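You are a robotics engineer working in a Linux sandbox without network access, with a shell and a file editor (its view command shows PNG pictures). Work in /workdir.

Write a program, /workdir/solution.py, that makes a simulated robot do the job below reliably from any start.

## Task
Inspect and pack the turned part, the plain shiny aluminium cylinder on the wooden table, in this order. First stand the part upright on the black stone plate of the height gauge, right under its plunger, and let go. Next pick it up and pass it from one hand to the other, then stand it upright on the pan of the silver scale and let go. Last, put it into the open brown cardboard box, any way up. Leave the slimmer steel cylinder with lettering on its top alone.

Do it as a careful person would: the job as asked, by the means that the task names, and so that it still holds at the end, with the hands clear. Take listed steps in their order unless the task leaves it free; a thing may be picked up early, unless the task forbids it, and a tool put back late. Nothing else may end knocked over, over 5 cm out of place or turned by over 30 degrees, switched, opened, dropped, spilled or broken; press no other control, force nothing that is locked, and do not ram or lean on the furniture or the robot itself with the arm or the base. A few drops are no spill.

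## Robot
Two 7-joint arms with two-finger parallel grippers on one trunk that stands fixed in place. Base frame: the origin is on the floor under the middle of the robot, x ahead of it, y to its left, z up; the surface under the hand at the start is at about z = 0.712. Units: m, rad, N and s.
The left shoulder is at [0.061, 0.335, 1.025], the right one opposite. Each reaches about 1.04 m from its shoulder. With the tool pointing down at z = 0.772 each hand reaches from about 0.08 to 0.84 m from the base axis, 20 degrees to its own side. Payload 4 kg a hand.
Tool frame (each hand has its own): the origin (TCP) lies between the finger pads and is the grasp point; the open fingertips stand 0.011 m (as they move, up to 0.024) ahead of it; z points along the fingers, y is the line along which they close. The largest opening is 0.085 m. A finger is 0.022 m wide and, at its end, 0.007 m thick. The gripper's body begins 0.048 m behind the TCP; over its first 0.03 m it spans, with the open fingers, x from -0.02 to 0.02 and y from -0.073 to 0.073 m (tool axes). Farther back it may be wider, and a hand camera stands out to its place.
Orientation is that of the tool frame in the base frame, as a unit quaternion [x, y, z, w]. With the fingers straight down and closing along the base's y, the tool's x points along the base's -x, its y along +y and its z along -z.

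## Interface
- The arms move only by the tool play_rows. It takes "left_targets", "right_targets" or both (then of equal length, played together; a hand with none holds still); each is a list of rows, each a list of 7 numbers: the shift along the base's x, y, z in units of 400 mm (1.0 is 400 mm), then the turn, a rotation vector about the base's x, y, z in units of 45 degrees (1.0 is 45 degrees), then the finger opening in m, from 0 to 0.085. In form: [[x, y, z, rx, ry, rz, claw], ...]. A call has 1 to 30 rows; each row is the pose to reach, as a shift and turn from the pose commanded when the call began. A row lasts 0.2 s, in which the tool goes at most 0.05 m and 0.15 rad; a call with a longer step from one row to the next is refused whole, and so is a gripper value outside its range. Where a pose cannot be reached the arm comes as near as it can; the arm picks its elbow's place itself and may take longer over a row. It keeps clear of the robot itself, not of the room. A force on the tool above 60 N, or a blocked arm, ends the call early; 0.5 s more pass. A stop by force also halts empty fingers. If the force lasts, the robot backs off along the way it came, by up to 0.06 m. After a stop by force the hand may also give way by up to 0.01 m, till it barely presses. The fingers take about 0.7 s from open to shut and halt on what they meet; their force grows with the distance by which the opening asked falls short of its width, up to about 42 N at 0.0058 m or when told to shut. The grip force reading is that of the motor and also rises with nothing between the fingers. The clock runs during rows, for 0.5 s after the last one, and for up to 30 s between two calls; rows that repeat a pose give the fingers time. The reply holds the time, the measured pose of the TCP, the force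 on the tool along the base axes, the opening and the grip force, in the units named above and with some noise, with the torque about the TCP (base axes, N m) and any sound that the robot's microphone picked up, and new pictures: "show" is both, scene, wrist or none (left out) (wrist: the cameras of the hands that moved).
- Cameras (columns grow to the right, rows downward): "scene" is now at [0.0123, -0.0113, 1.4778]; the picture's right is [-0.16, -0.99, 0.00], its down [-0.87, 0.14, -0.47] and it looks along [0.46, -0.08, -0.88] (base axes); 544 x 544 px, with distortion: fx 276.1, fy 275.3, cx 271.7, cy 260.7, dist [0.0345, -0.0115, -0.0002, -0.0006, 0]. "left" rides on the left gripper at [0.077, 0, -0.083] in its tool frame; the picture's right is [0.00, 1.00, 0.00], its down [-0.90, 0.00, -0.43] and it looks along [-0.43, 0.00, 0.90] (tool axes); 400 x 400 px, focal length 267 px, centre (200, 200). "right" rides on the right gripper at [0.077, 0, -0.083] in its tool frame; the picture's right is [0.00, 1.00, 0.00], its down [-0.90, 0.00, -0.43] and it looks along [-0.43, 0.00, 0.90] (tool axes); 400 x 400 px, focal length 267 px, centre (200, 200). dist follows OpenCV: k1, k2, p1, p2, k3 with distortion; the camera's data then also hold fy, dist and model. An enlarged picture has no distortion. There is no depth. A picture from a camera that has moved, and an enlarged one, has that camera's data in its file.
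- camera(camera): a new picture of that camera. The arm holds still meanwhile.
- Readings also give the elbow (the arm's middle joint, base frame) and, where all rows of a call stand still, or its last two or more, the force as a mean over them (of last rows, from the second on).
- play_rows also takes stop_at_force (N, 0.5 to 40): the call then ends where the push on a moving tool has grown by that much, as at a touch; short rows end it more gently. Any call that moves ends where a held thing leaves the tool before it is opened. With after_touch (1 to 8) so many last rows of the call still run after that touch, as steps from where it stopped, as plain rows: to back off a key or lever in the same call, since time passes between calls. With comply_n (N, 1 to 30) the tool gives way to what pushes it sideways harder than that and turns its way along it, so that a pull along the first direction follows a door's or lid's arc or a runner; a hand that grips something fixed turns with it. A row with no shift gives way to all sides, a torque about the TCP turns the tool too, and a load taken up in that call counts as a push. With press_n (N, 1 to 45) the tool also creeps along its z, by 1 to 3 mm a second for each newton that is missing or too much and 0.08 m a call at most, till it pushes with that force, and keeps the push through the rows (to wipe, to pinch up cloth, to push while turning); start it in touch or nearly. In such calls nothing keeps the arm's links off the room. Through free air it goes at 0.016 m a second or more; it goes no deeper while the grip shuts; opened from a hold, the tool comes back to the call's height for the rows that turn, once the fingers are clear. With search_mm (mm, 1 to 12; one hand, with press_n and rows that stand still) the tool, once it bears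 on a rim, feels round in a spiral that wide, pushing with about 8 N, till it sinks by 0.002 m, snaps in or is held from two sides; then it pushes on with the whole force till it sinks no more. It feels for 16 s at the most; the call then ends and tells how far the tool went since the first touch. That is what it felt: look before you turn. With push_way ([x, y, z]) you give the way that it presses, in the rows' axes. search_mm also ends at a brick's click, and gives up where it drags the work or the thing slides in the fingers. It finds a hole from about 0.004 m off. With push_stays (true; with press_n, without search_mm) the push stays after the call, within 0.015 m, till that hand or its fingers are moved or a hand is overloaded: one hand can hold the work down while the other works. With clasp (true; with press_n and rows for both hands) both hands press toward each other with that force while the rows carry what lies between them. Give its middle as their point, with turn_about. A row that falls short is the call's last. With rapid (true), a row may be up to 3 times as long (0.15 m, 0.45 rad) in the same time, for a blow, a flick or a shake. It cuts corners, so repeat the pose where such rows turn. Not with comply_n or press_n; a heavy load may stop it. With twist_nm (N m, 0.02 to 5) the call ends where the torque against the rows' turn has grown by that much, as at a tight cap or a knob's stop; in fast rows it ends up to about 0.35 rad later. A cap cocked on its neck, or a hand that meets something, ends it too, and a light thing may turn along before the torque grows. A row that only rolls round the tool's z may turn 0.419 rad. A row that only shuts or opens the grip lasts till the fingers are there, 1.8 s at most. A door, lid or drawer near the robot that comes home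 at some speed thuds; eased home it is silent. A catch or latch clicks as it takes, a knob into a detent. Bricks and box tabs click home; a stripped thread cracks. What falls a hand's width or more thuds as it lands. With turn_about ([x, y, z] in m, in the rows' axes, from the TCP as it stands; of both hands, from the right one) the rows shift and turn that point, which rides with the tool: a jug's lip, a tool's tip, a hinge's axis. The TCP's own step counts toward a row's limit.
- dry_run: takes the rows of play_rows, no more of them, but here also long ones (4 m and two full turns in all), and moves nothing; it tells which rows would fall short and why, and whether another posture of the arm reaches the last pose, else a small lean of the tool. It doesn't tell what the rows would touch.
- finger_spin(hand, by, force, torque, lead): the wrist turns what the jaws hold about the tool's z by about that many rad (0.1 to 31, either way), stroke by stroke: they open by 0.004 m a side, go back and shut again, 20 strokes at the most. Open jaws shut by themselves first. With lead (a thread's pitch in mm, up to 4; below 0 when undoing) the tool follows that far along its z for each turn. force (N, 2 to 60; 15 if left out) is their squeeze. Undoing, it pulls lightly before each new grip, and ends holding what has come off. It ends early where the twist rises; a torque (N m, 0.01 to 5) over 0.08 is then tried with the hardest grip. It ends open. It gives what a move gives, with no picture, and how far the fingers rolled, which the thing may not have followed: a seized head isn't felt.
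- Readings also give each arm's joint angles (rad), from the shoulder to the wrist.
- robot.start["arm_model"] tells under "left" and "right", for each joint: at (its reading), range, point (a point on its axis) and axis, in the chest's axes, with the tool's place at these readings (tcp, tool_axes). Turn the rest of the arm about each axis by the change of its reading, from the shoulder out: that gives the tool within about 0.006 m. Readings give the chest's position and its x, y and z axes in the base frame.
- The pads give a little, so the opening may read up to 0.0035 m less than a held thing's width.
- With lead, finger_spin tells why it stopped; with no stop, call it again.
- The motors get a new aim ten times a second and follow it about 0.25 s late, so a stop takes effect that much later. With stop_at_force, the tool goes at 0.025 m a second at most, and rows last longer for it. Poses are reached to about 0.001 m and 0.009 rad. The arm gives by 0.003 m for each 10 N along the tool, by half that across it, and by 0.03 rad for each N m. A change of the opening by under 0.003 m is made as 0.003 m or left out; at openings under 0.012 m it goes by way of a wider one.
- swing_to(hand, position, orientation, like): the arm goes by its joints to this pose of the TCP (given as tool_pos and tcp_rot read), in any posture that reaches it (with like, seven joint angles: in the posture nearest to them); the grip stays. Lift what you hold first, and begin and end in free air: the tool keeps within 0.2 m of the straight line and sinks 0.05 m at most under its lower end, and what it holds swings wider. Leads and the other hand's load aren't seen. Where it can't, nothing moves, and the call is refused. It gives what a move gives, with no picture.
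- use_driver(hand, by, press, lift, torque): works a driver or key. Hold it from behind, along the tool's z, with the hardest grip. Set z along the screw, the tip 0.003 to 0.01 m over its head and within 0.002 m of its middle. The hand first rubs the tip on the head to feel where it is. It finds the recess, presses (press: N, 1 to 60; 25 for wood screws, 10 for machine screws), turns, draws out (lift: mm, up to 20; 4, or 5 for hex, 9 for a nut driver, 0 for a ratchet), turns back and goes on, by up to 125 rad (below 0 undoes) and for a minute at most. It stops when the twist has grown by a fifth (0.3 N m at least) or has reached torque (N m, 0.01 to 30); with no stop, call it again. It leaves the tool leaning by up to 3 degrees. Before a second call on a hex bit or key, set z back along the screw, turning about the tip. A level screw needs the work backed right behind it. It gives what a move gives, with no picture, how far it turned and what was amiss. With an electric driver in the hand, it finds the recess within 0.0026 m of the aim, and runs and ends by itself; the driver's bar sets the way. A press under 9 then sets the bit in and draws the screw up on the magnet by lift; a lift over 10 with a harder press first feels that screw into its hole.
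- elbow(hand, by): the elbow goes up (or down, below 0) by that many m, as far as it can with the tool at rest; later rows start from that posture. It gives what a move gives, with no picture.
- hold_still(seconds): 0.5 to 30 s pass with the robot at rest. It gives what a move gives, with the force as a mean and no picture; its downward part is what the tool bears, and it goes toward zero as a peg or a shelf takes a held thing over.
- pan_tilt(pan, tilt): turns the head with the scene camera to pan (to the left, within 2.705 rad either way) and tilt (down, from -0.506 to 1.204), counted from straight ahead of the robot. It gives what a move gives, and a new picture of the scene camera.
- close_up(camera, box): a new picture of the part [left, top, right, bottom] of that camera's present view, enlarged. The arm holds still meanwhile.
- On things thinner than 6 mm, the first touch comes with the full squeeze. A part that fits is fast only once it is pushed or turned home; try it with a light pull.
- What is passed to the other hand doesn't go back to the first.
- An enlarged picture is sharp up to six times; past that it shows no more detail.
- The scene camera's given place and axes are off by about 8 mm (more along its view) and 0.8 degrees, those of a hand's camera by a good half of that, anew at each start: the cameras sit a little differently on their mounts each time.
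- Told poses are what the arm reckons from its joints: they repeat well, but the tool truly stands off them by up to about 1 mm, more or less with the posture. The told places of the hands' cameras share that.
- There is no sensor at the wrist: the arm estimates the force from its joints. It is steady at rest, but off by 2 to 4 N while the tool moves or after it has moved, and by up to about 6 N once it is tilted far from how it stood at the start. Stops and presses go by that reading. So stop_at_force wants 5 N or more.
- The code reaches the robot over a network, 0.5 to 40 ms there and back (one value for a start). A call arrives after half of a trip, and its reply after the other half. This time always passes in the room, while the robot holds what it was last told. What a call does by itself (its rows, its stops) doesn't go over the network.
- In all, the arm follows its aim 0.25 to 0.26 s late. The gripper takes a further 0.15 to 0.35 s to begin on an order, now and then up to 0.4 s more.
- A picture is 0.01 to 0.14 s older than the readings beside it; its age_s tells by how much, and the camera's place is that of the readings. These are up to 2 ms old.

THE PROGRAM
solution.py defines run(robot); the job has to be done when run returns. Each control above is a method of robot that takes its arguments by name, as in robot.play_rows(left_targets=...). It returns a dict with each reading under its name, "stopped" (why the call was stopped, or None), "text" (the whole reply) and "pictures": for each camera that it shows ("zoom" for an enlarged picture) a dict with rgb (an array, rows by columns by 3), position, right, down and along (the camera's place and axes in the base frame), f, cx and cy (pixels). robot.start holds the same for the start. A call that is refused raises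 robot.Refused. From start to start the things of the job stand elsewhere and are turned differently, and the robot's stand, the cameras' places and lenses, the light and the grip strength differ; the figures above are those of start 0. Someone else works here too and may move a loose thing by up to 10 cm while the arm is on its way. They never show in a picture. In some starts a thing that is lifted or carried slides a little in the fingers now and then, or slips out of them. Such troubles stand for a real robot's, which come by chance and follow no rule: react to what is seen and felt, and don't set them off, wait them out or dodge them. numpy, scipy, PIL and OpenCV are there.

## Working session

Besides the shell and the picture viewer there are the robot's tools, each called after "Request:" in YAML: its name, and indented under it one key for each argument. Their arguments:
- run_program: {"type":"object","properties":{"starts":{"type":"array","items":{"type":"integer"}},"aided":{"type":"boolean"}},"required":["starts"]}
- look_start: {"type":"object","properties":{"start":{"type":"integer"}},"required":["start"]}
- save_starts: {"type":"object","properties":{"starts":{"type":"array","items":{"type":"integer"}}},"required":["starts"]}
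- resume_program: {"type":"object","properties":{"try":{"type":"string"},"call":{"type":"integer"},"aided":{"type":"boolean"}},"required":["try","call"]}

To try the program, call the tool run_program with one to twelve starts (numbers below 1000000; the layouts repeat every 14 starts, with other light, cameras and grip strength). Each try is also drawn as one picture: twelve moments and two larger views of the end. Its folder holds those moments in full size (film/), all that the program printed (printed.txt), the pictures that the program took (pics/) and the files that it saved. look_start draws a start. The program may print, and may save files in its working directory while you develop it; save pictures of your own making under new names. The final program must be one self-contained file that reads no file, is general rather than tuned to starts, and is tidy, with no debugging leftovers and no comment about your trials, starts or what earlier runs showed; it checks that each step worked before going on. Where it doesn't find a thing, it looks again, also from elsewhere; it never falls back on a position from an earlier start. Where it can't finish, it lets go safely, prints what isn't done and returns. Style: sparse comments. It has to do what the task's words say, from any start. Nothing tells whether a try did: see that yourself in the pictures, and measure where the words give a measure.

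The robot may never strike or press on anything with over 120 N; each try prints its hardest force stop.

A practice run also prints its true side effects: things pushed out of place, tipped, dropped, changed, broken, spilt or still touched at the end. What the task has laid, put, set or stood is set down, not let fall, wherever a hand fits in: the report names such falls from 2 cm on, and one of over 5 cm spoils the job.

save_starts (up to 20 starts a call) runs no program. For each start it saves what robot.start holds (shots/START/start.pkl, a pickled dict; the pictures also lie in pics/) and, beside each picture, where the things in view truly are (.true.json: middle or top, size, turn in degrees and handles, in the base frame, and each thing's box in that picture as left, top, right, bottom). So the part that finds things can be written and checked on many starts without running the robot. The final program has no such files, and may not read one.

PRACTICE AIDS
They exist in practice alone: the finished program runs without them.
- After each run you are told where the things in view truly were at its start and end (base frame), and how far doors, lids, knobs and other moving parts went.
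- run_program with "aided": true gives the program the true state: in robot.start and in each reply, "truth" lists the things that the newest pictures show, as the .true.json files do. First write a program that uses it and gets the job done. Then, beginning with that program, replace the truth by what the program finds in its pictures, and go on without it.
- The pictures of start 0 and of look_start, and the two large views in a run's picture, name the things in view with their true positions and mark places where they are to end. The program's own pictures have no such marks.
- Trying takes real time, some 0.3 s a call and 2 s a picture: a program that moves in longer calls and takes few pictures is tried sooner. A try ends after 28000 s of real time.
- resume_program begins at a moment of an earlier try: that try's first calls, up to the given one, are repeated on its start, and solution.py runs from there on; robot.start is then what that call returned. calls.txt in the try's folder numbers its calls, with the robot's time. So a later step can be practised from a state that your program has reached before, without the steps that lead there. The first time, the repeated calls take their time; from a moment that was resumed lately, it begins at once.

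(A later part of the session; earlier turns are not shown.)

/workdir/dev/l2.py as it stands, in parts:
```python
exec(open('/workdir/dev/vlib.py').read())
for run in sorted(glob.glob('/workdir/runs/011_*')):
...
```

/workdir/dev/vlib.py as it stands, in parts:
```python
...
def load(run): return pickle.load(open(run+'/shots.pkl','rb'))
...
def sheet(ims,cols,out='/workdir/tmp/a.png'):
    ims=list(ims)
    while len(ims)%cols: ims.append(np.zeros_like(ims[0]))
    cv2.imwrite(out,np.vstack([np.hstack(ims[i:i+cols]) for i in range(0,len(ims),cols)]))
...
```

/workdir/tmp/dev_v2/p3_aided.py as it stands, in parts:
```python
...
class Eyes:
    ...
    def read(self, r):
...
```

Request:
run_program:
  starts: [0,1,2,3,5,6,7,8,9,13]
  aided: true

```text
start 0: the program ran to its end; ended at 706 s after 290 calls; force stops 0; side effects: part was dropped, not set down; picture: runs/012_start0/film.png
truly, at the start (base frame, m): turned aluminium part middle [0.387, 0.115, 0.746], turned 160.0 degrees; measuring spot top [0.65, 0.32, 0.752], turned 180.0 degrees; bench scale pan top [0.635, -0.098, 0.73], turned 180.0 degrees; small shipping box middle [0.371, -0.329, 0.751], turned -114.0 degrees; bench scale middle [0.635, -0.08, 0.721], turned 180.0 degrees; bench scale tare button middle [0.58, 0.006, 0.731], slid to -0.0 (shut 0.0, open 0.002); steel setting master middle [0.295, 0.3, 0.746], turned 180.0 degrees; height gauge middle [0.615, 0.32, 0.832], turned 180.0 degrees
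truly, at the end (base frame, m): turned aluminium part middle [0.391, 0.349, 0.745], turned -96.0 degrees; measuring spot top [0.65, 0.32, 0.752], turned 180.0 degrees; bench scale pan top [0.635, -0.098, 0.73], turned 180.0 degrees; small shipping box middle [0.371, -0.329, 0.751], turned -114.0 degrees; steel setting master middle [0.295, 0.3, 0.746], turned 180.0 degrees; height gauge middle [0.615, 0.32, 0.832], turned 180.0 degrees
truly, parts that move: bench scale tare button slides from 0 (shut) to 2 (open) mm: -0 at the start, -0 to -0 on the way, -0 at the end; zero button slides from 0 (shut) to 4 (open) mm: -0 at the start, -0 to -0 on the way, -0 at the end; gauge plunger slides from 0 (shut) to 10 (open) mm: -0 at the start, -0 to -0 on the way, -0 at the end
DROP gauge -0.02 left at [0.4409 0.2702 0.7695]
Trouble: dropped on purpose
Trouble: no free way for the left arm
Trouble: no free way for the left arm
Trouble: no free way for the left arm
Trouble: no free way for the left arm
Trouble: no free way for the left arm
Trouble: no free way for the left arm
Trouble: the part is not where it was
Trouble: no free way for the left arm
Trouble: the part is not where it was
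Not done: the part was not stood under the plunger, nor passed to the other hand, nor stood on the scale, nor put into the box

start 1: the program ran to its end; ended at 1167 s after 658 calls; force stops 0; side effects: none; picture: runs/012_start1/film.png
truly, at the start (base frame, m): turned aluminium part middle [0.603, -0.043, 0.746], turned -99.0 degrees; measuring spot top [0.755, 0.305, 0.752], turned 180.0 degrees; bench scale pan top [0.74, -0.113, 0.73], turned 180.0 degrees; small shipping box middle [0.402, -0.347, 0.751], turned -90.0 degrees; steel setting master middle [0.4, 0.285, 0.746], turned 180.0 degrees; bench scale tare button middle [0.685, -0.009, 0.731], slid to -0.0 (shut 0.0, open 0.002)
truly, at the end (base frame, m): turned aluminium part middle [0.63, -0.08, 0.756], turned -114.0 degrees; measuring spot top [0.755, 0.305, 0.752], turned 180.0 degrees; bench scale pan top [0.74, -0.113, 0.73], turned 180.0 degrees; small shipping box middle [0.402, -0.347, 0.751], turned -90.0 degrees; steel setting master middle [0.4, 0.285, 0.746], turned 180.0 degrees
truly, parts that move: bench scale tare button slides from 0 (shut) to 2 (open) mm: -0 at the start, -0 to -0 on the way, -0 at the end; zero button slides from 0 (shut) to 4 (open) mm: -0 at the start, -0 to -0 on the way, -0 at the end; gauge plunger slides from 0 (shut) to 10 (open) mm: -0 at the start, -0 to 0.8 on the way, -0 at the end
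DROP gauge -0.008 left at [0.6302 0.2147 0.7699]
Trouble: dropped on purpose
DROP scale -0.008 right at [ 0.6445 -0.0759  0.7509]
Trouble: dropped on purpose
Trouble: the right hand could not grip the part
Trouble: the right hand could not grip the part
Trouble: the right hand could not grip the part
Trouble: the right hand could not grip the part
Trouble: the right hand could not grip the part
Trouble: the right hand could not grip the part
Trouble: the right hand could not grip the part
Trouble: the right hand could not grip the part
Trouble: the right hand could not grip the part
Not done: the part was not stood on the scale, nor put into the box

start 2: the program ran to its end; ended at 239 s after 123 calls; force stops 0; side effects: none; picture: runs/012_start2/film.png
truly, at the start (base frame, m): turned aluminium part middle [0.389, 0.088, 0.746], turned 89.0 degrees; measuring spot top [0.705, 0.206, 0.752], turned 180.0 degrees; bench scale pan top [0.69, -0.212, 0.73], turned 180.0 degrees; small shipping box middle [0.325, -0.085, 0.751], turned 141.0 degrees; zero button middle [0.692, 0.218, 0.89], slid to -0.0 (shut 0.0, open 0.004); steel setting master middle [0.35, 0.186, 0.746], turned 180.0 degrees; gauge plunger middle [0.71, 0.206, 0.831], slid to -0.0 (shut 0.0, open 0.01); height gauge middle [0.67, 0.206, 0.832], turned 180.0 degrees; bench scale tare button middle [0.635, -0.108, 0.731], slid to -0.0 (shut 0.0, open 0.002)
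truly, at the end (base frame, m): turned aluminium part middle [0.523, 0.052, 0.746], turned -180.0 degrees; measuring spot top [0.705, 0.206, 0.752], turned 180.0 degrees; bench scale pan top [0.69, -0.212, 0.73], turned 180.0 degrees; small shipping box middle [0.325, -0.085, 0.751], turned 141.0 degrees; steel setting master middle [0.35, 0.186, 0.746], turned 180.0 degrees; bench scale tare button middle [0.635, -0.108, 0.731], slid to -0.0 (shut 0.0, open 0.002)
truly, parts that move: zero button slides from 0 (shut) to 4 (open) mm: -0 at the start, -0 to -0 on the way, -0 at the end; gauge plunger slides from 0 (shut) to 10 (open) mm: -0 at the start, -0 to -0 on the way, -0 at the end; bench scale tare button slides from 0 (shut) to 2 (open) mm: -0 at the start, -0 to -0 on the way, -0 at the end
DROP gauge -0.008 left at [0.5237 0.1182 0.7701]
Trouble: dropped on purpose
Trouble: no free way for the left arm
Trouble: no free way for the left arm
Trouble: the left arm fell short
Trouble: the left arm fell short
Trouble: the left arm fell short
Trouble: the left arm fell short
Trouble: the left arm fell short
Trouble: the left arm fell short
Trouble: the left arm fell short
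Not done: the part was not stood under the plunger, nor passed to the other hand, nor stood on the scale, nor put into the box

start 3: the program ran to its end; ended at 546 s after 286 calls; force stops 0; side effects: none; picture: runs/012_start3/film.png
truly, at the start (base frame, m): turned aluminium part middle [0.375, 0.069, 0.746], turned 5.0 degrees; measuring spot top [0.705, 0.236, 0.752], turned 180.0 degrees; bench scale pan top [0.69, -0.182, 0.73], turned 180.0 degrees; small shipping box middle [0.442, -0.278, 0.751], turned -157.0 degrees; zero button middle [0.692, 0.248, 0.89], slid to -0.0 (shut 0.0, open 0.004); gauge plunger middle [0.71, 0.236, 0.831], slid to -0.0 (shut 0.0, open 0.01); height gauge middle [0.67, 0.236, 0.832], turned 180.0 degrees; steel setting master middle [0.35, 0.216, 0.746], turned 180.0 degrees; bench scale middle [0.69, -0.164, 0.721], turned 180.0 degrees; bench scale tare button middle [0.635, -0.078, 0.731], slid to -0.0 (shut 0.0, open 0.002)
truly, at the end (base frame, m): turned aluminium part middle [0.445, -0.281, 0.75], turned 112.0 degrees; measuring spot top [0.705, 0.236, 0.752], turned 180.0 degrees; bench scale pan top [0.69, -0.182, 0.73], turned 180.0 degrees; small shipping box middle [0.442, -0.278, 0.751], turned -157.0 degrees; steel setting master middle [0.35, 0.216, 0.746], turned 180.0 degrees
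truly, parts that move: zero button slides from 0 (shut) to 4 (open) mm: -0 at the start, -0 to -0 on the way, -0 at the end; gauge plunger slides from 0 (shut) to 10 (open) mm: -0 at the start, -0 to 0.8 on the way, -0 at the end; bench scale tare button slides from 0 (shut) to 2 (open) mm: -0 at the start, -0 to -0 on the way, -0 at the end
DROP gauge -0.02 left at [0.4977 0.2135 0.7696]
Trouble: dropped on purpose
Trouble: the part slipped out of the left hand
Trouble: the left arm fell short
Trouble: the part slipped out of the right hand
Done.

start 5: the program ran to its end; ended at 753 s after 379 calls; force stops 0; side effects: part was dropped, not set down; picture: runs/012_start5/film.png
truly, at the start (base frame, m): turned aluminium part middle [0.555, 0.156, 0.746], turned 138.0 degrees; measuring spot top [0.855, 0.374, 0.752], turned 180.0 degrees; bench scale pan top [0.84, -0.044, 0.73], turned 180.0 degrees; small shipping box middle [0.446, -0.223, 0.751], turned -128.0 degrees; steel setting master middle [0.5, 0.354, 0.746], turned 180.0 degrees; bench scale tare button middle [0.785, 0.06, 0.731], slid to -0.0 (shut 0.0, open 0.002); gauge plunger middle [0.86, 0.374, 0.831], slid to -0.0 (shut 0.0, open 0.01); height gauge middle [0.82, 0.374, 0.832], turned 180.0 degrees
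truly, at the end (base frame, m): turned aluminium part middle [0.489, -0.2, 0.75], turned -13.0 degrees; measuring spot top [0.855, 0.374, 0.752], turned 180.0 degrees; bench scale pan top [0.84, -0.044, 0.73], turned 180.0 degrees; small shipping box middle [0.47, -0.208, 0.751], turned -129.0 degrees; steel setting master middle [0.5, 0.354, 0.746], turned 180.0 degrees
truly, parts that move: bench scale tare button slides from 0 (shut) to 2 (open) mm: -0 at the start, -0 to -0 on the way, -0 at the end; gauge plunger slides from 0 (shut) to 10 (open) mm: -0 at the start, -0 to 0.9 on the way, -0 at the end; zero button slides from 0 (shut) to 4 (open) mm: -0 at the start, -0 to -0 on the way, -0 at the end
DROP box 0.04 right at [ 0.462  -0.2157  0.8074]
Trouble: dropped on purpose
Trouble: the right hand finds no grip on the part
Trouble: the right hand finds no grip on the part
Trouble: the right hand finds no grip on the part
Trouble: the right hand finds no grip on the part
Trouble: the right hand finds no grip on the part
Trouble: the right hand finds no grip on the part
Trouble: the right hand finds no grip on the part
Trouble: the right hand finds no grip on the part
Trouble: the right hand finds no grip on the part
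Not done: the part was not put into the box

start 6: the program ran to its end; ended at 912 s after 430 calls; force stops 0; side effects: none; picture: runs/012_start6/film.png
truly, at the start (base frame, m): turned aluminium part middle [0.562, 0.087, 0.746], turned -179.0 degrees; measuring spot top [0.705, 0.288, 0.752], turned 180.0 degrees; bench scale pan top [0.69, -0.13, 0.73], turned 180.0 degrees; small shipping box middle [0.398, -0.386, 0.751], turned -76.0 degrees; steel setting master middle [0.35, 0.268, 0.746], turned 180.0 degrees; bench scale tare button middle [0.635, -0.026, 0.731], slid to -0.0 (shut 0.0, open 0.002); height gauge middle [0.67, 0.288, 0.832], turned 180.0 degrees
truly, at the end (base frame, m): turned aluminium part middle [0.581, -0.074, 0.756], turned 84.0 degrees; measuring spot top [0.705, 0.288, 0.752], turned 180.0 degrees; bench scale pan top [0.69, -0.13, 0.73], turned 180.0 degrees; small shipping box middle [0.398, -0.386, 0.751], turned -76.0 degrees; steel setting master middle [0.35, 0.268, 0.746], turned 180.0 degrees
truly, parts that move: bench scale tare button slides from 0 (shut) to 2 (open) mm: -0 at the start, -0 to -0 on the way, -0 at the end; zero button slides from 0 (shut) to 4 (open) mm: -0 at the start, -0 to -0 on the way, -0 at the end; gauge plunger slides from 0 (shut) to 10 (open) mm: -0 at the start, -0 to 0.8 on the way, -0 at the end
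DROP scale -0.008 right at [ 0.5942 -0.0731  0.7519]
Trouble: dropped on purpose
Trouble: the part is not where it was
Trouble: the part is not where it was
Trouble: the part is not where it was
Trouble: the part is not where it was
Trouble: the part is not where it was
Trouble: the part is not where it was
Trouble: the part is not where it was
Trouble: the part is not where it was
Trouble: the part is not where it was
Not done: the part was not stood on the scale, nor put into the box

start 7: the program ran to its end; ended at 1033 s after 531 calls; force stops 0; side effects: none; picture: runs/012_start7/film.png
truly, at the start (base frame, m): turned aluminium part middle [0.497, -0.051, 0.746], turned -179.0 degrees; measuring spot top [0.724, 0.12, 0.752], turned 180.0 degrees; bench scale pan top [0.709, -0.298, 0.73], turned 180.0 degrees; small shipping box middle [0.383, -0.327, 0.751], turned 91.0 degrees; steel setting master middle [0.369, 0.1, 0.746], turned 180.0 degrees; zero button middle [0.711, 0.132, 0.89], slid to -0.0 (shut 0.0, open 0.004); gauge plunger middle [0.729, 0.12, 0.831], slid to -0.0 (shut 0.0, open 0.01); bench scale middle [0.709, -0.28, 0.721], turned 180.0 degrees; bench scale tare button middle [0.654, -0.194, 0.731], slid to -0.0 (shut 0.0, open 0.002); height gauge middle [0.689, 0.12, 0.832], turned 180.0 degrees
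truly, at the end (base frame, m): turned aluminium part middle [0.62, -0.032, 0.745], turned 180.0 degrees; measuring spot top [0.724, 0.12, 0.752], turned 180.0 degrees; bench scale pan top [0.709, -0.298, 0.73], turned 180.0 degrees; small shipping box middle [0.383, -0.327, 0.751], turned 91.0 degrees
truly, parts that move: zero button slides from 0 (shut) to 4 (open) mm: -0 at the start, -0 to -0 on the way, -0 at the end; gauge plunger slides from 0 (shut) to 10 (open) mm: -0 at the start, -0 to -0 on the way, -0 at the end; bench scale tare button slides from 0 (shut) to 2 (open) mm: -0 at the start, -0 to -0 on the way, -0 at the end
DROP gauge -0.008 left at [0.6057 0.0282 0.7697]
Trouble: dropped on purpose
solution.py:442: RuntimeWarning: invalid value encountered in arccos
  flanks = np.arctan2(y, z) + np.arccos(PART_R / np.hypot(y, z)) * np.repeat([-1, 1], 9)
solution.py:495: RuntimeWarning: invalid value encountered in divide
  return self.centre + self.f * (q[..., 0] + 1j * q[..., 1]) / np.maximum(q[..., 2], 1e-3)
Trouble: the left hand could not grip the part
Trouble: the left hand could not grip the part
Trouble: the part is not where it was
Trouble: the left hand could not grip the part
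Trouble: the part is not where it was
Trouble: the part is not where it was
Trouble: the part is not where it was
Trouble: the left hand could not grip the part
Trouble: the left hand could not grip the part
Not done: the part was not stood under the plunger, nor passed to the other hand, nor stood on the scale, nor put into the box

start 8: the program ran to its end; ended at 677 s after 356 calls; force stops 0; side effects: box was pushed out of place; part was dropped, not set down; picture: runs/012_start8/film.png
truly, at the start (base frame, m): turned aluminium part middle [0.726, -0.092, 0.746], turned -146.0 degrees; measuring spot top [0.887, 0.22, 0.752], turned 180.0 degrees; bench scale pan top [0.872, -0.198, 0.73], turned 180.0 degrees; small shipping box middle [0.441, -0.146, 0.751], turned -172.0 degrees; steel setting master middle [0.532, 0.2, 0.746], turned 180.0 degrees
truly, at the end (base frame, m): turned aluminium part middle [0.537, -0.018, 0.745], turned 92.0 degrees; measuring spot top [0.887, 0.22, 0.752], turned 180.0 degrees; bench scale pan top [0.872, -0.198, 0.73], turned 180.0 degrees; small shipping box middle [0.369, -0.165, 0.751], turned -168.0 degrees
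truly, parts that move: bench scale tare button slides from 0 (shut) to 2 (open) mm: -0 at the start, -0 to -0 on the way, -0 at the end; gauge plunger slides from 0 (shut) to 10 (open) mm: -0 at the start, -0 to 0.8 on the way, -0 at the end; zero button slides from 0 (shut) to 4 (open) mm: -0 at the start, -0 to -0 on the way, -0 at the end
DROP box 0.04 right at [ 0.4858 -0.1409  0.8058]
Trouble: dropped on purpose
DROP box -0.01 right at [ 0.4599 -0.1129  0.8063]
Trouble: dropped on purpose
Trouble: the part is not where it was
Trouble: the part is not where it was
Trouble: the right arm fell short
Trouble: the part is not where it was
Trouble: the right arm fell short
Trouble: the part is not where it was
Trouble: the right arm fell short
Trouble: the part is not where it was
Not done: the part was not put into the box

start 9: the program ran to its end; ended at 869 s after 457 calls; force stops 0; side effects: none; picture: runs/012_start9/film.png
truly, at the start (base frame, m): turned aluminium part middle [0.389, -0.009, 0.746], turned 121.0 degrees; measuring spot top [0.755, 0.098, 0.752], turned -180.0 degrees; bench scale pan top [0.74, -0.32, 0.73], turned 180.0 degrees; small shipping box middle [0.445, -0.276, 0.751], turned -63.0 degrees; steel setting master middle [0.4, 0.078, 0.746], turned 180.0 degrees; zero button middle [0.742, 0.11, 0.89], slid to -0.0 (shut 0.0, open 0.004); bench scale tare button middle [0.685, -0.216, 0.731], slid to -0.0 (shut 0.0, open 0.002); gauge plunger middle [0.76, 0.098, 0.831], slid to -0.0 (shut 0.0, open 0.01); bench scale middle [0.74, -0.302, 0.721], turned 180.0 degrees; height gauge middle [0.72, 0.098, 0.832], turned -180.0 degrees
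truly, at the end (base frame, m): turned aluminium part middle [0.439, -0.277, 0.75], turned -59.0 degrees; measuring spot top [0.755, 0.098, 0.752], turned 180.0 degrees; bench scale pan top [0.74, -0.32, 0.73], turned -180.0 degrees; small shipping box middle [0.437, -0.276, 0.751], turned -67.0 degrees
truly, parts that move: zero button slides from 0 (shut) to 4 (open) mm: -0 at the start, -0 to -0 on the way, -0 at the end; bench scale tare button slides from 0 (shut) to 2 (open) mm: -0 at the start, -0 to -0 on the way, -0 at the end; gauge plunger slides from 0 (shut) to 10 (open) mm: -0 at the start, -0 to 0.8 on the way, -0 at the end
DROP gauge -0.008 left at [0.5594 0.0645 0.7693]
Trouble: dropped on purpose
Trouble: the part slipped out of the left hand
solution.py:442: RuntimeWarning: invalid value encountered in arccos
  flanks = np.arctan2(y, z) + np.arccos(PART_R / np.hypot(y, z)) * np.repeat([-1, 1], 9)
solution.py:495: RuntimeWarning: invalid value encountered in divide
  return self.centre + self.f * (q[..., 0] + 1j * q[..., 1]) / np.maximum(q[..., 2], 1e-3)
Trouble: the part slipped out of the left hand
Trouble: the part slipped out of the right hand
DROP box -0.01 right at [ 0.5168 -0.2875  0.8058]
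Trouble: dropped on purpose
Trouble: the part slipped out of the right hand
Done.

start 13: the program ran to its end; ended at 458 s after 234 calls; force stops 0; side effects: none; picture: runs/012_start13/film.png
truly, at the start (base frame, m): turned aluminium part middle [0.45, -0.044, 0.746], turned -140.0 degrees; measuring spot top [0.717, 0.22, 0.752], turned 180.0 degrees; bench scale pan top [0.702, -0.198, 0.73], turned 180.0 degrees; small shipping box middle [0.307, -0.445, 0.751], turned 81.0 degrees; steel setting master middle [0.362, 0.2, 0.746], turned 180.0 degrees; bench scale tare button middle [0.647, -0.094, 0.731], slid to -0.0 (shut 0.0, open 0.002); height gauge middle [0.682, 0.22, 0.832], turned 180.0 degrees; bench scale middle [0.702, -0.18, 0.721], turned 180.0 degrees
truly, at the end (base frame, m): turned aluminium part middle [0.56, -0.154, 0.746], turned 128.0 degrees; measuring spot top [0.717, 0.22, 0.752], turned 180.0 degrees; bench scale pan top [0.702, -0.198, 0.73], turned 180.0 degrees; small shipping box middle [0.307, -0.445, 0.751], turned 81.0 degrees
truly, parts that move: bench scale tare button slides from 0 (shut) to 2 (open) mm: -0 at the start, -0 to -0 on the way, -0 at the end; zero button slides from 0 (shut) to 4 (open) mm: -0 at the start, -0 to -0 on the way, -0 at the end; gauge plunger slides from 0 (shut) to 10 (open) mm: -0 at the start, -0 to 0.8 on the way, -0 at the end
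DROP gauge -0.02 left at [0.5871 0.1197 0.7691]
Trouble: dropped on purpose
Trouble: the part slipped out of the left hand
Trouble: the part slipped out of the right hand
Trouble: the left arm fell short
Trouble: the left arm fell short
Trouble: the left arm fell short
Trouble: the left arm fell short
Trouble: the left arm fell short
Trouble: the left arm fell short
Trouble: the left arm fell short
Trouble: the left arm fell short
Trouble: the left arm fell short
Not done: the part was not stood on the scale, nor put into the box
```

```bash
cd /workdir; for s in 2 13 3; do echo "=== $s"; grep -n -B14 -m1 "fell short" runs/012_start$s/log.txt | cut -c1-260; done; echo; head -c 600 runs/012_start2/calls.txt; tail -32 runs/012_start2/calls.txt | cut -c1-250
```

```text
=== 2
50-measure lying 0.35 [0.5248 0.0525 4.6916 0.712 ]
51-pic 23 take left true part [0.524 0.05  0.    0.711] (90,)
52-measure lying 0.51 [0.5252 0.0529 4.7041 0.712 ]
53-pic 24 take left true part [0.524 0.05  0.    0.711] (90,)
54-measure lying 0.35 [0.5244 0.0531 4.7166 0.712 ]
55-grip 0.0649 34.4
56-pic 25 measure_hold left true part [0.523 0.052 0.    0.748] (1,)
57-hold left 0.57 [0.0011 0.0001 0.0006] at [0.5219 0.0521 0.7467] t 182.8
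58-pic 26 measure_hold left true part [0.523 0.052 0.    0.712] (1,)
59-hold left 0.67 [-0.0006 -0.0006  0.0004] at [0.5241 0.0521 0.7109] t 188.2
60-set down True [ 0.0004 -0.0007 -0.0007]
61-top grip left [ 90.     -31.4923] True 0.02 [ 0.1969  0.7718 -0.6392  1.3689  0.4724  1.1543 -0.3405]
62-TROUBLE no free way for the left arm 193.1 146.8
63-TROUBLE no free way for the left arm 203.5 195.8
64:TROUBLE the left arm fell short 211.0 205.9
=== 13
126-pic 54 measure_hold left true part [0.596  0.172  0.2094 0.769 ] (180,)
127-hold left 0.56 [-0.0001  0.0001  0.    ] at [0.5952 0.1718 0.7694] t 366.6
128-pic 55 measure_hold left true part [0.58   0.078  0.0873 0.769 ] (180,)
129-hold left 0.47 [-0.0008  0.0004  0.    ] at [0.579  0.0774 0.7703] t 368.3
130-pic 56 measure_hold left true part [0.571  0.03   0.0175 0.769 ] (179,)
131-hold left 0.46 [-0.0002  0.      0.0002] at [0.5699 0.0296 0.7697] t 369.4
132-pic 57 measure_hold left true part [0.572  0.03   0.0175 0.761 ] (180,)
133-hold left 0.43 [ 0.0006 -0.0002  0.0002] at [0.5699 0.0308 0.7618] t 370.5
134-pic 58 measure_hold left true part [0.572  0.03   0.0175 0.761 ] (180,)
135-hold left 0.47 [ 0.     -0.0001 -0.0002] at [0.5705 0.0306 0.762 ] t 370.5
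136-pic 59 measure_hold/weigh right true part [0.571  0.031  0.0175 0.761 ] (180,)
137-hold right 0.41 [0.0018 0.     0.    ] at [0.5697 0.0309 0.7619] t 382.6
138-STOPPED stopped in row 14 (right hand): the held thing left the tool; the commanded pose is now the measured one 0.036
139-TROUBLE the part slipped out of the right hand 380.7 386.4
140:TROUBLE the left arm fell short 401.1 396.6
=== 3
36-measure master 0.86 [0.3495 0.215  0.     0.712 ]
37-pic 18 inspect left true part [ 0.445   0.224  -1.5708  0.705 ] (90,)
38-measure part 0.22 [0.4817 0.1145 0.     0.712 ]
39-measure lying 0.64 [ 0.4452  0.2229 -0.0125  0.712 ]
40-turning grip 0 0 [75. 90.] False 0.035 [0.4452 0.2829 0.746 ]
41-pic 19 take left true part [ 0.445   0.224  -1.5708  0.705 ] (90,)
42-measure lying 0.68 [0.4478 0.2232 3.1416 0.712 ]
43-pic 20 take left true part [ 0.445   0.224  -1.5708  0.705 ] (90,)
44-measure lying 0.64 [0.4485 0.2232 3.1291 0.712 ]
45-pic 21 take left true part [ 0.445   0.224  -1.5708  0.705 ] (90,)
46-measure lying 0.5 [0.4491 0.2231 3.1291 0.712 ]
47-grip 0.0648 32.9
48-STOPPED stopped in row 5 (left hand): the held thing left the tool; the commanded pose is now the measured one 0.0
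49-TROUBLE the part slipped out of the left hand 174.3 139.4
50:TROUBLE the left arm fell short 184.8 176.6

1 8.6 s swing_to
2 9.3 s play_rows
3 17.8 s swing_to
4 18.5 s play_rows
5 19.7 s pan_tilt
6 19.8 s close_up
7 19.9 s close_up
8 19.9 s close_up
9 43.2 s swing_to
10 44.0 s play_rows
11 44.0 s camera
12 52.4 s swing_to
13 53.1 s play_rows
14 53.1 s camera
15 56.8 s swing_to
16 57.5 s play_rows
17 60.9 s swing_to
18 61.7 s play_rows
19 61.7 s camera
20 68.1 s swing_to
21 68.8 s play_rows
22 68.8 s camera
23 70.6 s play_rows
24 70.6 s camera
25 76.0 s swing_to
26 76.8 s play_rows
27 76.8 s camera
28 78.4 s play_rows
29 78.4 s camera
30 79.9 s play_rows
31 79.9 s camera
32 81.4 s play_rows
33 81.592 204.8 s play_rows
93 205.9 s play_rows
94 207.0 s play_rows
95 211.0 s play_rows
96 212.1 s play_rows
97 213.2 s play_rows
98 214.3 s play_rows
99 215.0 s play_rows
100 216.1 s play_rows
101 217.2 s play_rows
102 218.4 s play_rows
103 219.1 s play_rows
104 220.2 s play_rows
105 221.3 s play_rows
106 222.4 s play_rows
107 223.2 s play_rows
108 224.3 s play_rows
109 225.4 s play_rows
110 226.5 s play_rows
111 227.2 s play_rows
112 228.3 s play_rows
113 229.4 s play_rows
114 230.6 s play_rows
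115 231.3 s play_rows
116 232.4 s play_rows
117 233.5 s play_rows
118 234.6 s play_rows
119 235.3 s play_rows
120 236.5 s play_rows
121 237.6 s play_rows
122 238.7 s play_rows
123 239.4 s play_rows
```

```bash
cd /workdir; for s in 0 2; do echo "=== $s"; sed -n '/DROP/,$p' runs/012_start$s/log.txt | cut -c1-240 | head -64; done
```

```text
=== 0
DROP gauge -0.02 [0.4409 0.2702 0.7695]
TROUBLE dropped on purpose 90.9 58.2
pic 11 overview scene true part [0.391  0.349  1.4661 0.699 ] (90,)
pic 12 overview scene true part [0.391  0.349  1.4661 0.699 ] (90,)
pic 13 overview scene true part [0.391  0.349  1.4661 0.699 ] (90,)
survey part [(np.float64(0.44), array([0.862, 0.496, 0.   , 0.712])), (0.5, array([0.4409, 0.2702, 0.    , 0.712 ]))]
pic 14 inspect right true part [0.391  0.349  1.4661 0.699 ] (90,)
measure box 0.52 [ 0.373  -0.3305  1.1538  0.712 ]
pic 15 inspect right true part [0.391  0.349  1.4661 0.699 ] (90,)
measure scale 0.68 [ 0.6344 -0.0819  0.      0.712 ]
pic 16 inspect left true part [0.391  0.349  1.4661 0.699 ] (90,)
measure gauge 0.49 [ 0.6125  0.3194 -0.0063  0.712 ]
pic 17 inspect left true part [0.391  0.349  1.4661 0.699 ] (90,)
measure master 0.68 [0.2925 0.297  0.     0.712 ]
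pic 18 inspect left true part [0.391  0.349  1.4661 0.699 ] (90,)
measure part 0.24 [0.3869 0.3197 0.     0.712 ]
measure lying 0.43 [ 0.3887  0.3384 -0.0625  0.712 ]
turning grip 3.141592653589793 0 [ 55. -60.] False 0.035 [0.3887 0.3384 0.746 ]
TROUBLE no free way for the left arm 167.2 145.4
pic 19 overview scene true part [0.391  0.349  1.4661 0.699 ] (90,)
pic 20 overview scene true part [0.391  0.349  1.4661 0.699 ] (90,)
pic 21 overview scene true part [0.391  0.349  1.4661 0.699 ] (90,)
survey part [(np.float64(0.42), array([0.862, 0.496, 0.   , 0.712])), (0.5, array([0.3887, 0.3384, 3.0791, 0.712 ]))]
pic 22 inspect right true part [0.391  0.349  1.4661 0.699 ] (90,)
measure box 0.51 [ 0.374  -0.3315  1.1538  0.712 ]
pic 23 inspect right true part [0.391  0.349  1.4661 0.699 ] (90,)
measure scale 0.69 [ 0.6344 -0.0825  0.      0.712 ]
pic 24 inspect left true part [0.391  0.349  1.4661 0.699 ] (90,)
measure gauge 0.49 [ 0.6131  0.3194 -0.0063  0.712 ]
pic 25 inspect left true part [0.391  0.349  1.4661 0.699 ] (90,)
measure master 0.71 [0.293  0.2965 0.     0.712 ]
pic 26 inspect left true part [0.391  0.349  1.4661 0.699 ] (90,)
measure part 0.27 [0.3012 0.2944 3.0791 0.712 ]
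measure lying 0.56 [0.3899 0.3452 3.0416 0.712 ]
turning grip 3.141592653589793 0 [ 55. -60.] False 0.035 [0.3899 0.3452 0.746 ]
TROUBLE no free way for the left arm 230.9 209.0
pic 27 overview scene true part [0.391  0.349  1.4661 0.699 ] (90,)
pic 28 overview scene true part [0.391  0.349  1.4661 0.699 ] (90,)
pic 29 overview scene true part [0.391  0.349  1.4661 0.699 ] (90,)
survey part [(np.float64(0.43), array([0.862, 0.496, 0.   , 0.712])), (0.5, array([0.3899, 0.3452, 3.0416, 0.712 ]))]
pic 30 inspect right true part [0.391  0.349  1.4661 0.699 ] (90,)
measure box 0.54 [ 0.373  -0.331   1.1456  0.712 ]
pic 31 inspect right true part [0.391  0.349  1.4661 0.699 ] (90,)
measure scale 0.7 [ 0.6344 -0.0819  0.      0.712 ]
pic 32 inspect left true part [0.391  0.349  1.4661 0.699 ] (90,)
measure gauge 0.5 [ 0.6125  0.32   -0.0063  0.712 ]
pic 33 inspect left true part [0.391  0.349  1.4661 0.699 ] (90,)
measure master 0.72 [0.293 0.297 0.    0.712]
pic 34 inspect left true part [0.391  0.349  1.4661 0.699 ] (90,)
measure part 0.26 [0.2999 0.2907 3.0416 0.712 ]
measure lying 0.56 [0.3899 0.3444 3.0416 0.712 ]
turning grip 3.141592653589793 0 [ 55. -60.] False 0.035 [0.3899 0.3444 0.746 ]
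TROUBLE no free way for the left arm 295.4 273.6
pic 35 overview scene true part [0.391  0.349  1.4661 0.699 ] (90,)
pic 36 overview scene true part [0.391  0.349  1.4661 0.699 ] (90,)
pic 37 overview scene true part [0.391  0.349  1.4661 0.699 ] (90,)
survey part [(np.float64(0.43), array([0.862, 0.496, 0.   , 0.712])), (0.5, array([0.3899, 0.3444, 3.0416, 0.712 ]))]
pic 38 inspect right true part [0.391  0.349  1.4661 0.699 ] (90,)
measure box 0.53 [ 0.373  -0.3305  1.1538  0.712 ]
pic 39 inspect right true part [0.391  0.349  1.4661 0.699 ] (90,)
measure scale 0.67 [ 0.6344 -0.0819  0.      0.712 ]
pic 40 inspect left true part [0.391  0.349  1.4661 0.699 ] (90,)
measure gauge 0.48 [ 0.6131  0.3194 -0.0063  0.712 ]
pic 41 inspect left true part [0.391  0.349  1.4661 0.699 ] (90,)
=== 2
DROP gauge -0.008 [0.5237 0.1182 0.7701]
TROUBLE dropped on purpose 91.8 57.5
pic 14 overview scene true part [0.524 0.05  0.    0.711] (90,)
pic 15 overview scene true part [0.524 0.05  0.    0.711] (90,)
pic 16 overview scene true part [0.524 0.05  0.    0.711] (90,)
survey part [(np.float64(0.47), array([0.822 , 0.3715, 0.    , 0.712 ])), (0.5, array([0.5237, 0.1182, 0.    , 0.712 ]))]
pic 17 inspect right true part [0.524 0.05  0.    0.711] (90,)
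measure box 0.64 [ 0.324  -0.083  -0.6581  0.712 ]
pic 18 inspect right true part [0.524 0.05  0.    0.711] (90,)
measure scale 0.75 [ 0.6906 -0.1931  0.0081  0.712 ]
pic 19 inspect left true part [0.524 0.05  0.    0.711] (90,)
measure gauge 0.55 [ 0.6694  0.2069 -0.0125  0.712 ]
pic 20 inspect left true part [0.524 0.05  0.    0.711] (90,)
measure master 0.84 [0.3485 0.1845 0.     0.712 ]
pic 21 inspect left true part [0.524 0.05  0.    0.711] (90,)
measure part 0.21 [0.5062 0.0552 0.     0.712 ]
measure lying 0.43 [0.5222 0.0518 1.5375 0.712 ]
turning grip 0 0 [65. 90.] False 0.035 [0.5222 0.0518 0.746 ]
pic 22 take left true part [0.524 0.05  0.    0.711] (90,)
measure lying 0.35 [0.5248 0.0525 4.6916 0.712 ]
pic 23 take left true part [0.524 0.05  0.    0.711] (90,)
measure lying 0.51 [0.5252 0.0529 4.7041 0.712 ]
pic 24 take left true part [0.524 0.05  0.    0.711] (90,)
measure lying 0.35 [0.5244 0.0531 4.7166 0.712 ]
grip 0.0649 34.4
pic 25 measure_hold left true part [0.523 0.052 0.    0.748] (1,)
hold left 0.57 [0.0011 0.0001 0.0006] at [0.5219 0.0521 0.7467] t 182.8
pic 26 measure_hold left true part [0.523 0.052 0.    0.712] (1,)
hold left 0.67 [-0.0006 -0.0006  0.0004] at [0.5241 0.0521 0.7109] t 188.2
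set down True [ 0.0004 -0.0007 -0.0007]
top grip left [ 90.     -31.4923] True 0.02 [ 0.1969  0.7718 -0.6392  1.3689  0.4724  1.1543 -0.3405]
TROUBLE no free way for the left arm 193.1 146.8
TROUBLE no free way for the left arm 203.5 195.8
TROUBLE the left arm fell short 211.0 205.9
TROUBLE the left arm fell short 215.0 213.2
TROUBLE the left arm fell short 219.1 217.2
TROUBLE the left arm fell short 223.2 221.3
TROUBLE the left arm fell short 227.2 225.4
TROUBLE the left arm fell short 231.3 229.4
TROUBLE the left arm fell short 235.3 233.5
```

```bash
cd /workdir; for s in 1 6 7 8; do echo "=== $s"; tac runs/012_start$s/log.txt | sed '/DROP/q' | tac | cut -c1-200 | grep -v "overview\|inspect" | head -42; done
```

```text
=== 1
DROP scale -0.008 [ 0.6445 -0.0759  0.7509]
TROUBLE dropped on purpose 285.9 293.5
survey part [(np.float64(0.47), array([0.8515, 0.4285, 0.    , 0.712 ])), (0.5, array([ 0.6445, -0.0759,  0.    ,  0.712 ]))]
measure box 0.67 [ 0.4015 -0.3465  1.5844  0.712 ]
measure scale 0.7 [ 0.7406 -0.095   0.      0.712 ]
measure gauge 0.65 [ 0.72    0.3044 -0.0063  0.712 ]
measure master 0.87 [0.4015 0.285  0.     0.712 ]
measure part 0.48 [ 0.6185 -0.0809  0.      0.712 ]
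top grip right [75.     -0.5159] True 0.02 [ 0.1235  0.7363 -0.6715  1.5172  0.7608  0.9206 -1.0675]
pic 57 take right true part [ 0.63   -0.08    1.1519  0.708 ] (23,)
measure part 0.49 [ 0.6215 -0.0809  0.      0.712 ]
pic 58 take right true part [ 0.63   -0.08    1.1519  0.708 ] (23,)
measure part 0.26 [ 0.6218 -0.0824  0.      0.712 ]
take again None
pic 59 take right true part [ 0.63   -0.08    1.1519  0.708 ] (23,)
measure part 0.5 [ 0.6205 -0.0804  0.      0.712 ]
top grip right [75.     -0.5506] True 0.02 [ 0.1257  0.7395 -0.6689  1.5095  0.7588  0.9231 -1.0634]
pic 60 take right true part [ 0.63   -0.08    1.1519  0.708 ] (23,)
measure part 0.49 [ 0.6205 -0.0799  0.      0.712 ]
pic 61 take right true part [ 0.63   -0.08    1.1519  0.708 ] (23,)
measure part 0.24 [ 0.6148 -0.0797  0.      0.712 ]
take again None
pic 62 take right true part [ 0.63   -0.08    1.1519  0.708 ] (23,)
measure part 0.48 [ 0.6205 -0.0804  0.      0.712 ]
top grip right [75.     -0.5506] True 0.02 [ 0.1257  0.7395 -0.6689  1.5095  0.7588  0.9231 -1.0634]
pic 63 take right true part [ 0.63   -0.08    1.1519  0.708 ] (23,)
measure part 0.49 [ 0.6205 -0.0804  0.      0.712 ]
pic 64 take right true part [ 0.63   -0.08    1.1519  0.708 ] (23,)
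measure part 0.27 [ 0.6228 -0.0824  0.      0.712 ]
take again None
pic 65 take right true part [ 0.63   -0.08    1.1519  0.708 ] (23,)
measure part 0.49 [ 0.6205 -0.0799  0.      0.712 ]
top grip right [75.     -0.5083] True 0.02 [ 0.1267  0.7398 -0.6686  1.5087  0.7586  0.9234 -1.063 ]
pic 66 take right true part [ 0.63   -0.08    1.1519  0.708 ] (23,)
measure part 0.49 [ 0.62   -0.0804  0.      0.712 ]
pic 67 take right true part [ 0.63   -0.08    1.1519  0.708 ] (23,)
measure part 0.26 [ 0.6225 -0.0832  0.      0.712 ]
take again None
pic 68 take right true part [ 0.63   -0.08    1.1519  0.708 ] (23,)
measure part 0.47 [ 0.6205 -0.0804  0.      0.712 ]
TROUBLE the right hand could not grip the part 385.7 407.8
survey part [(np.float64(0.48), array([ 0.63  , -0.0805,  0.    ,  0.712 ])), (0.5, array([ 0.6205, -0.0804,  0.    ,  0.712 ]))]
=== 6
DROP scale -0.008 [ 0.5942 -0.0731  0.7519]
TROUBLE dropped on purpose 169.2 176.3
survey part [(np.float64(0.48), array([ 0.565 , -0.0925,  0.    ,  0.712 ])), (0.5, array([ 0.5942, -0.0731,  0.    ,  0.712 ]))]
measure box 0.66 [ 0.3985 -0.3865 -1.3325  0.712 ]
measure scale 0.64 [ 0.6894 -0.1131 -0.      0.712 ]
measure gauge 0.64 [0.67   0.2881 0.     0.712 ]
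measure master 0.88 [0.3495 0.269  0.     0.712 ]
measure part 0.5 [ 0.5702 -0.0756  0.      0.712 ]
top grip right [90.      1.9922] True 0.02 [ 0.1632  0.8251 -0.6045  1.243   0.4627  1.2092 -0.7414]
pic 46 take right true part [ 0.581  -0.074  -1.6755  0.711 ] (24,)
measure part 0.28 [ 0.5732 -0.0766  0.      0.712 ]
take again None
pic 47 take right true part [ 0.581  -0.074  -1.6755  0.711 ] (24,)
measure part 0.27 [ 0.5727 -0.0766  0.      0.712 ]
TROUBLE the part is not where it was 268.3 274.4
survey part [(np.float64(0.47), array([ 0.565 , -0.0925,  0.    ,  0.712 ])), (0.5, array([ 0.5702, -0.0756,  0.    ,  0.712 ]))]
measure box 0.69 [ 0.3985 -0.3865 -1.3325  0.712 ]
measure scale 0.63 [ 0.69   -0.1138 -0.0081  0.712 ]
measure gauge 0.67 [0.67   0.2881 0.     0.712 ]
measure master 0.85 [0.3495 0.269  0.     0.712 ]
measure part 0.47 [ 0.5682 -0.0741  0.      0.712 ]
top grip right [90.      2.2172] True 0.02 [ 0.1654  0.8229 -0.6058  1.248   0.463   1.2069 -0.7428]
pic 56 take right true part [ 0.581  -0.074  -1.6755  0.711 ] (24,)
measure part 0.28 [ 0.5727 -0.0766  0.      0.712 ]
take again None
pic 57 take right true part [ 0.581  -0.074  -1.6755  0.711 ] (24,)
measure part 0.29 [ 0.5727 -0.0761  0.      0.712 ]
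TROUBLE the part is not where it was 343.2 349.3
survey part [(np.float64(0.49), array([ 0.565 , -0.0925,  0.    ,  0.712 ])), (0.5, array([ 0.5682, -0.0741,  0.    ,  0.712 ]))]
measure box 0.66 [ 0.3985 -0.3865 -1.3325  0.712 ]
measure scale 0.64 [ 0.69   -0.1131  0.      0.712 ]
measure gauge 0.63 [0.67   0.2875 0.     0.712 ]
measure master 0.87 [0.3495 0.269  0.     0.712 ]
measure part 0.46 [ 0.5682 -0.0741  0.      0.712 ]
top grip right [90.      2.2172] True 0.02 [ 0.1654  0.8229 -0.6058  1.248   0.463   1.2069 -0.7428]
pic 66 take right true part [ 0.581  -0.074  -1.6755  0.711 ] (24,)
measure part 0.28 [ 0.5727 -0.0761  0.      0.712 ]
take again None
pic 67 take right true part [ 0.581  -0.074  -1.6755  0.711 ] (24,)
measure part 0.27 [ 0.5617 -0.0746  0.      0.712 ]
TROUBLE the part is not where it was 423.3 429.4
survey part [(np.float64(0.48), array([ 0.565 , -0.0925,  0.    ,  0.712 ])), (0.5, array([ 0.5682, -0.0741,  0.    ,  0.712 ]))]
=== 7
DROP gauge -0.008 [0.6057 0.0282 0.7697]
TROUBLE dropped on purpose 85.4 54.9
survey part [(np.float64(0.41), array([0.8375, 0.329 , 0.    , 0.712 ])), (0.5, array([0.6057, 0.0282, 0.    , 0.712 ]))]
measure box 0.6 [ 0.382  -0.3265 -1.5437  0.712 ]
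measure scale 0.65 [ 0.7075 -0.2794  0.      0.712 ]
measure gauge 0.72 [ 0.6919  0.1181 -0.0063  0.712 ]
measure master 0.79 [0.372 0.099 0.    0.712]
measure part 0.21 [ 0.6127 -0.0333  0.      0.712 ]
measure lying 0.47 [ 0.6226 -0.0341  1.575   0.712 ]
turning grip 0 0.25 [75. 90.] False 0.035 [ 0.6226 -0.0341  0.746 ]
pic 19 take left true part [ 0.62  -0.032  0.     0.706] (90,)
measure lying 0.56 [ 0.6207 -0.0326  4.7166  0.712 ]
pic 20 take left true part [ 0.62  -0.032  0.     0.706] (90,)
measure lying 0.44 [ 0.6203 -0.0318  4.7041  0.712 ]
pic 21 take left true part [ 0.62  -0.032  0.     0.706] (90,)
measure lying 0.29 [ 0.6203 -0.0367  4.7041  0.712 ]
take again None
pic 22 take left true part [ 0.62  -0.032  0.     0.706] (90,)
measure lying 0.55 [ 0.6203 -0.033   4.7166  0.712 ]
turning grip 0 0.25 [75. 90.] False 0.035 [ 0.6203 -0.033   0.746 ]
pic 23 take left true part [ 0.62  -0.032  0.     0.706] (90,)
measure lying 0.55 [ 0.6207 -0.0326  4.7166  0.712 ]
pic 24 take left true part [ 0.62  -0.032  0.     0.706] (90,)
measure lying 0.45 [ 0.62   -0.0318  4.7041  0.712 ]
pic 25 take left true part [ 0.62  -0.032  0.     0.706] (90,)
measure lying 0.34 [ 0.6194 -0.0365  4.6728  0.712 ]
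take again [-0.0006 -0.0047  0.    ]
pic 26 take left true part [ 0.62  -0.032  0.     0.706] (90,)
measure lying 0.54 [ 0.6205 -0.0324  4.7103  0.712 ]
turning grip 0 0.25 [75. 90.] False 0.035 [ 0.6205 -0.0324  0.746 ]
pic 27 take left true part [ 0.62  -0.032  0.     0.706] (90,)
measure lying 0.56 [ 0.6205 -0.0324  4.7103  0.712 ]
pic 28 take left true part [ 0.62  -0.032  0.     0.706] (90,)
measure lying 0.44 [ 0.6205 -0.0313  4.7103  0.712 ]
pic 29 take left true part [ 0.62  -0.032  0.     0.706] (90,)
measure lying 0.29 [0.6397 0.0141 5.8791 0.712 ]
take again None
pic 30 take left true part [ 0.62  -0.032  0.     0.706] (90,)
measure lying 0.57 [ 0.6209 -0.0324  4.7103  0.712 ]
turning grip 0 0.25 [75. 90.] False 0.035 [ 0.6209 -0.0324  0.746 ]
pic 31 take left true part [ 0.62  -0.032  0.     0.706] (90,)
measure lying 0.55 [ 0.6205 -0.0328  4.7228  0.712 ]
=== 8
DROP box -0.01 [ 0.4599 -0.1129  0.8063]
TROUBLE dropped on purpose 271.2 288.3
survey part [(np.float64(0.38), array([0.8935, 0.422 , 0.    , 0.712 ])), (0.5, array([ 0.4599, -0.1129,  0.    ,  0.712 ]))]
measure box 0.63 [ 0.367  -0.1665  0.2112  0.712 ]
measure scale 0.6 [ 0.87   -0.1813  0.0081  0.712 ]
measure part 0.27 [ 0.5314 -0.0379  0.      0.712 ]
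measure lying 0.52 [ 0.5338 -0.0195  0.0375  0.712 ]
measure gauge 0.69 [0.8512 0.2213 0.     0.712 ]
measure master 0.77 [0.53  0.202 0.    0.712]
turning grip 0 0 [75.  0.] False 0.035 [ 0.5338 -0.0195  0.746 ]
pic 68 take right true part [ 0.537  -0.018  -1.5359  0.7   ] (90,)
measure lying 0.25 [ 0.5364 -0.0184  0.025   0.712 ]
take again None
pic 69 take right true part [ 0.537  -0.018  -1.5359  0.7   ] (90,)
measure lying 0.23 [ 0.5364 -0.0184  0.025   0.712 ]
TROUBLE the part is not where it was 356.4 363.3
survey part [(np.float64(0.38), array([0.8935, 0.4215, 0.    , 0.712 ])), (0.5, array([ 0.5338, -0.0195,  0.0375,  0.712 ]))]
measure box 0.62 [ 0.367  -0.167   0.2112  0.712 ]
measure scale 0.64 [ 0.87   -0.1813  0.      0.712 ]
measure gauge 0.68 [0.8512 0.2213 0.     0.712 ]
measure master 0.78 [0.53  0.202 0.    0.712]
measure part 0.19 [ 0.5353 -0.0215  0.0375  0.712 ]
measure lying 0.59 [ 0.5357 -0.0157  0.0375  0.712 ]
turning grip 0 0 [75.  0.] False 0.035 [ 0.5357 -0.0157  0.746 ]
pic 78 take right true part [ 0.537  -0.018  -1.5359  0.7   ] (90,)
measure lying 0.26 [ 0.5364 -0.0184  0.025   0.712 ]
take again None
pic 79 take right true part [ 0.537  -0.018  -1.5359  0.7   ] (90,)
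measure lying 0.24 [ 0.5364 -0.0184  0.025   0.712 ]
TROUBLE the part is not where it was 430.7 437.7
TROUBLE the right arm fell short 430.7 443.3
survey part [(np.float64(0.35), array([0.8935, 0.4215, 0.    , 0.712 ])), (0.5, array([ 0.5357, -0.0157,  0.0375,  0.712 ]))]
measure box 0.63 [ 0.367  -0.167   0.2112  0.712 ]
measure scale 0.6 [ 0.8694 -0.1813  0.      0.712 ]
measure gauge 0.69 [0.8512 0.2213 0.     0.712 ]
measure master 0.77 [0.53   0.2025 0.     0.712 ]
measure part 0.18 [ 0.5357 -0.0212  0.0375  0.712 ]
measure lying 0.58 [ 0.5357 -0.0161  0.05    0.712 ]
turning grip 0 0 [75.  0.] False 0.035 [ 0.5357 -0.0161  0.746 ]
pic 88 take right true part [ 0.537  -0.018  -1.5359  0.7   ] (90,)
measure lying 0.25 [ 0.5368 -0.0184  0.025   0.712 ]
take again None
```

```bash
cd /workdir; cat > dev/l4.py <<'EOF'
exec(open('/workdir/dev/vlib.py').read())
ims=[]
for spec in sys.argv[2:]:
    s,ks=spec.split(':'); log=load('/workdir/runs/%s_start%s'%(sys.argv[1],s))
    for k in ks.split(','):
        im=cv2.resize(log[int(k)]['pic']['rgb'][...,::-1],(400,400)).copy(); cv2.putText(im,s+':'+k,(5,20),0,0.7,(255,0,0),2); ims.append(im)
sheet(ims,5)
EOF
python3 dev/l4.py 012 1:56,57,58 6:45,46 7:19,20,21 8:68 2:22,23,24 3:21 5:50 0:18
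```

```text
(no output)
```

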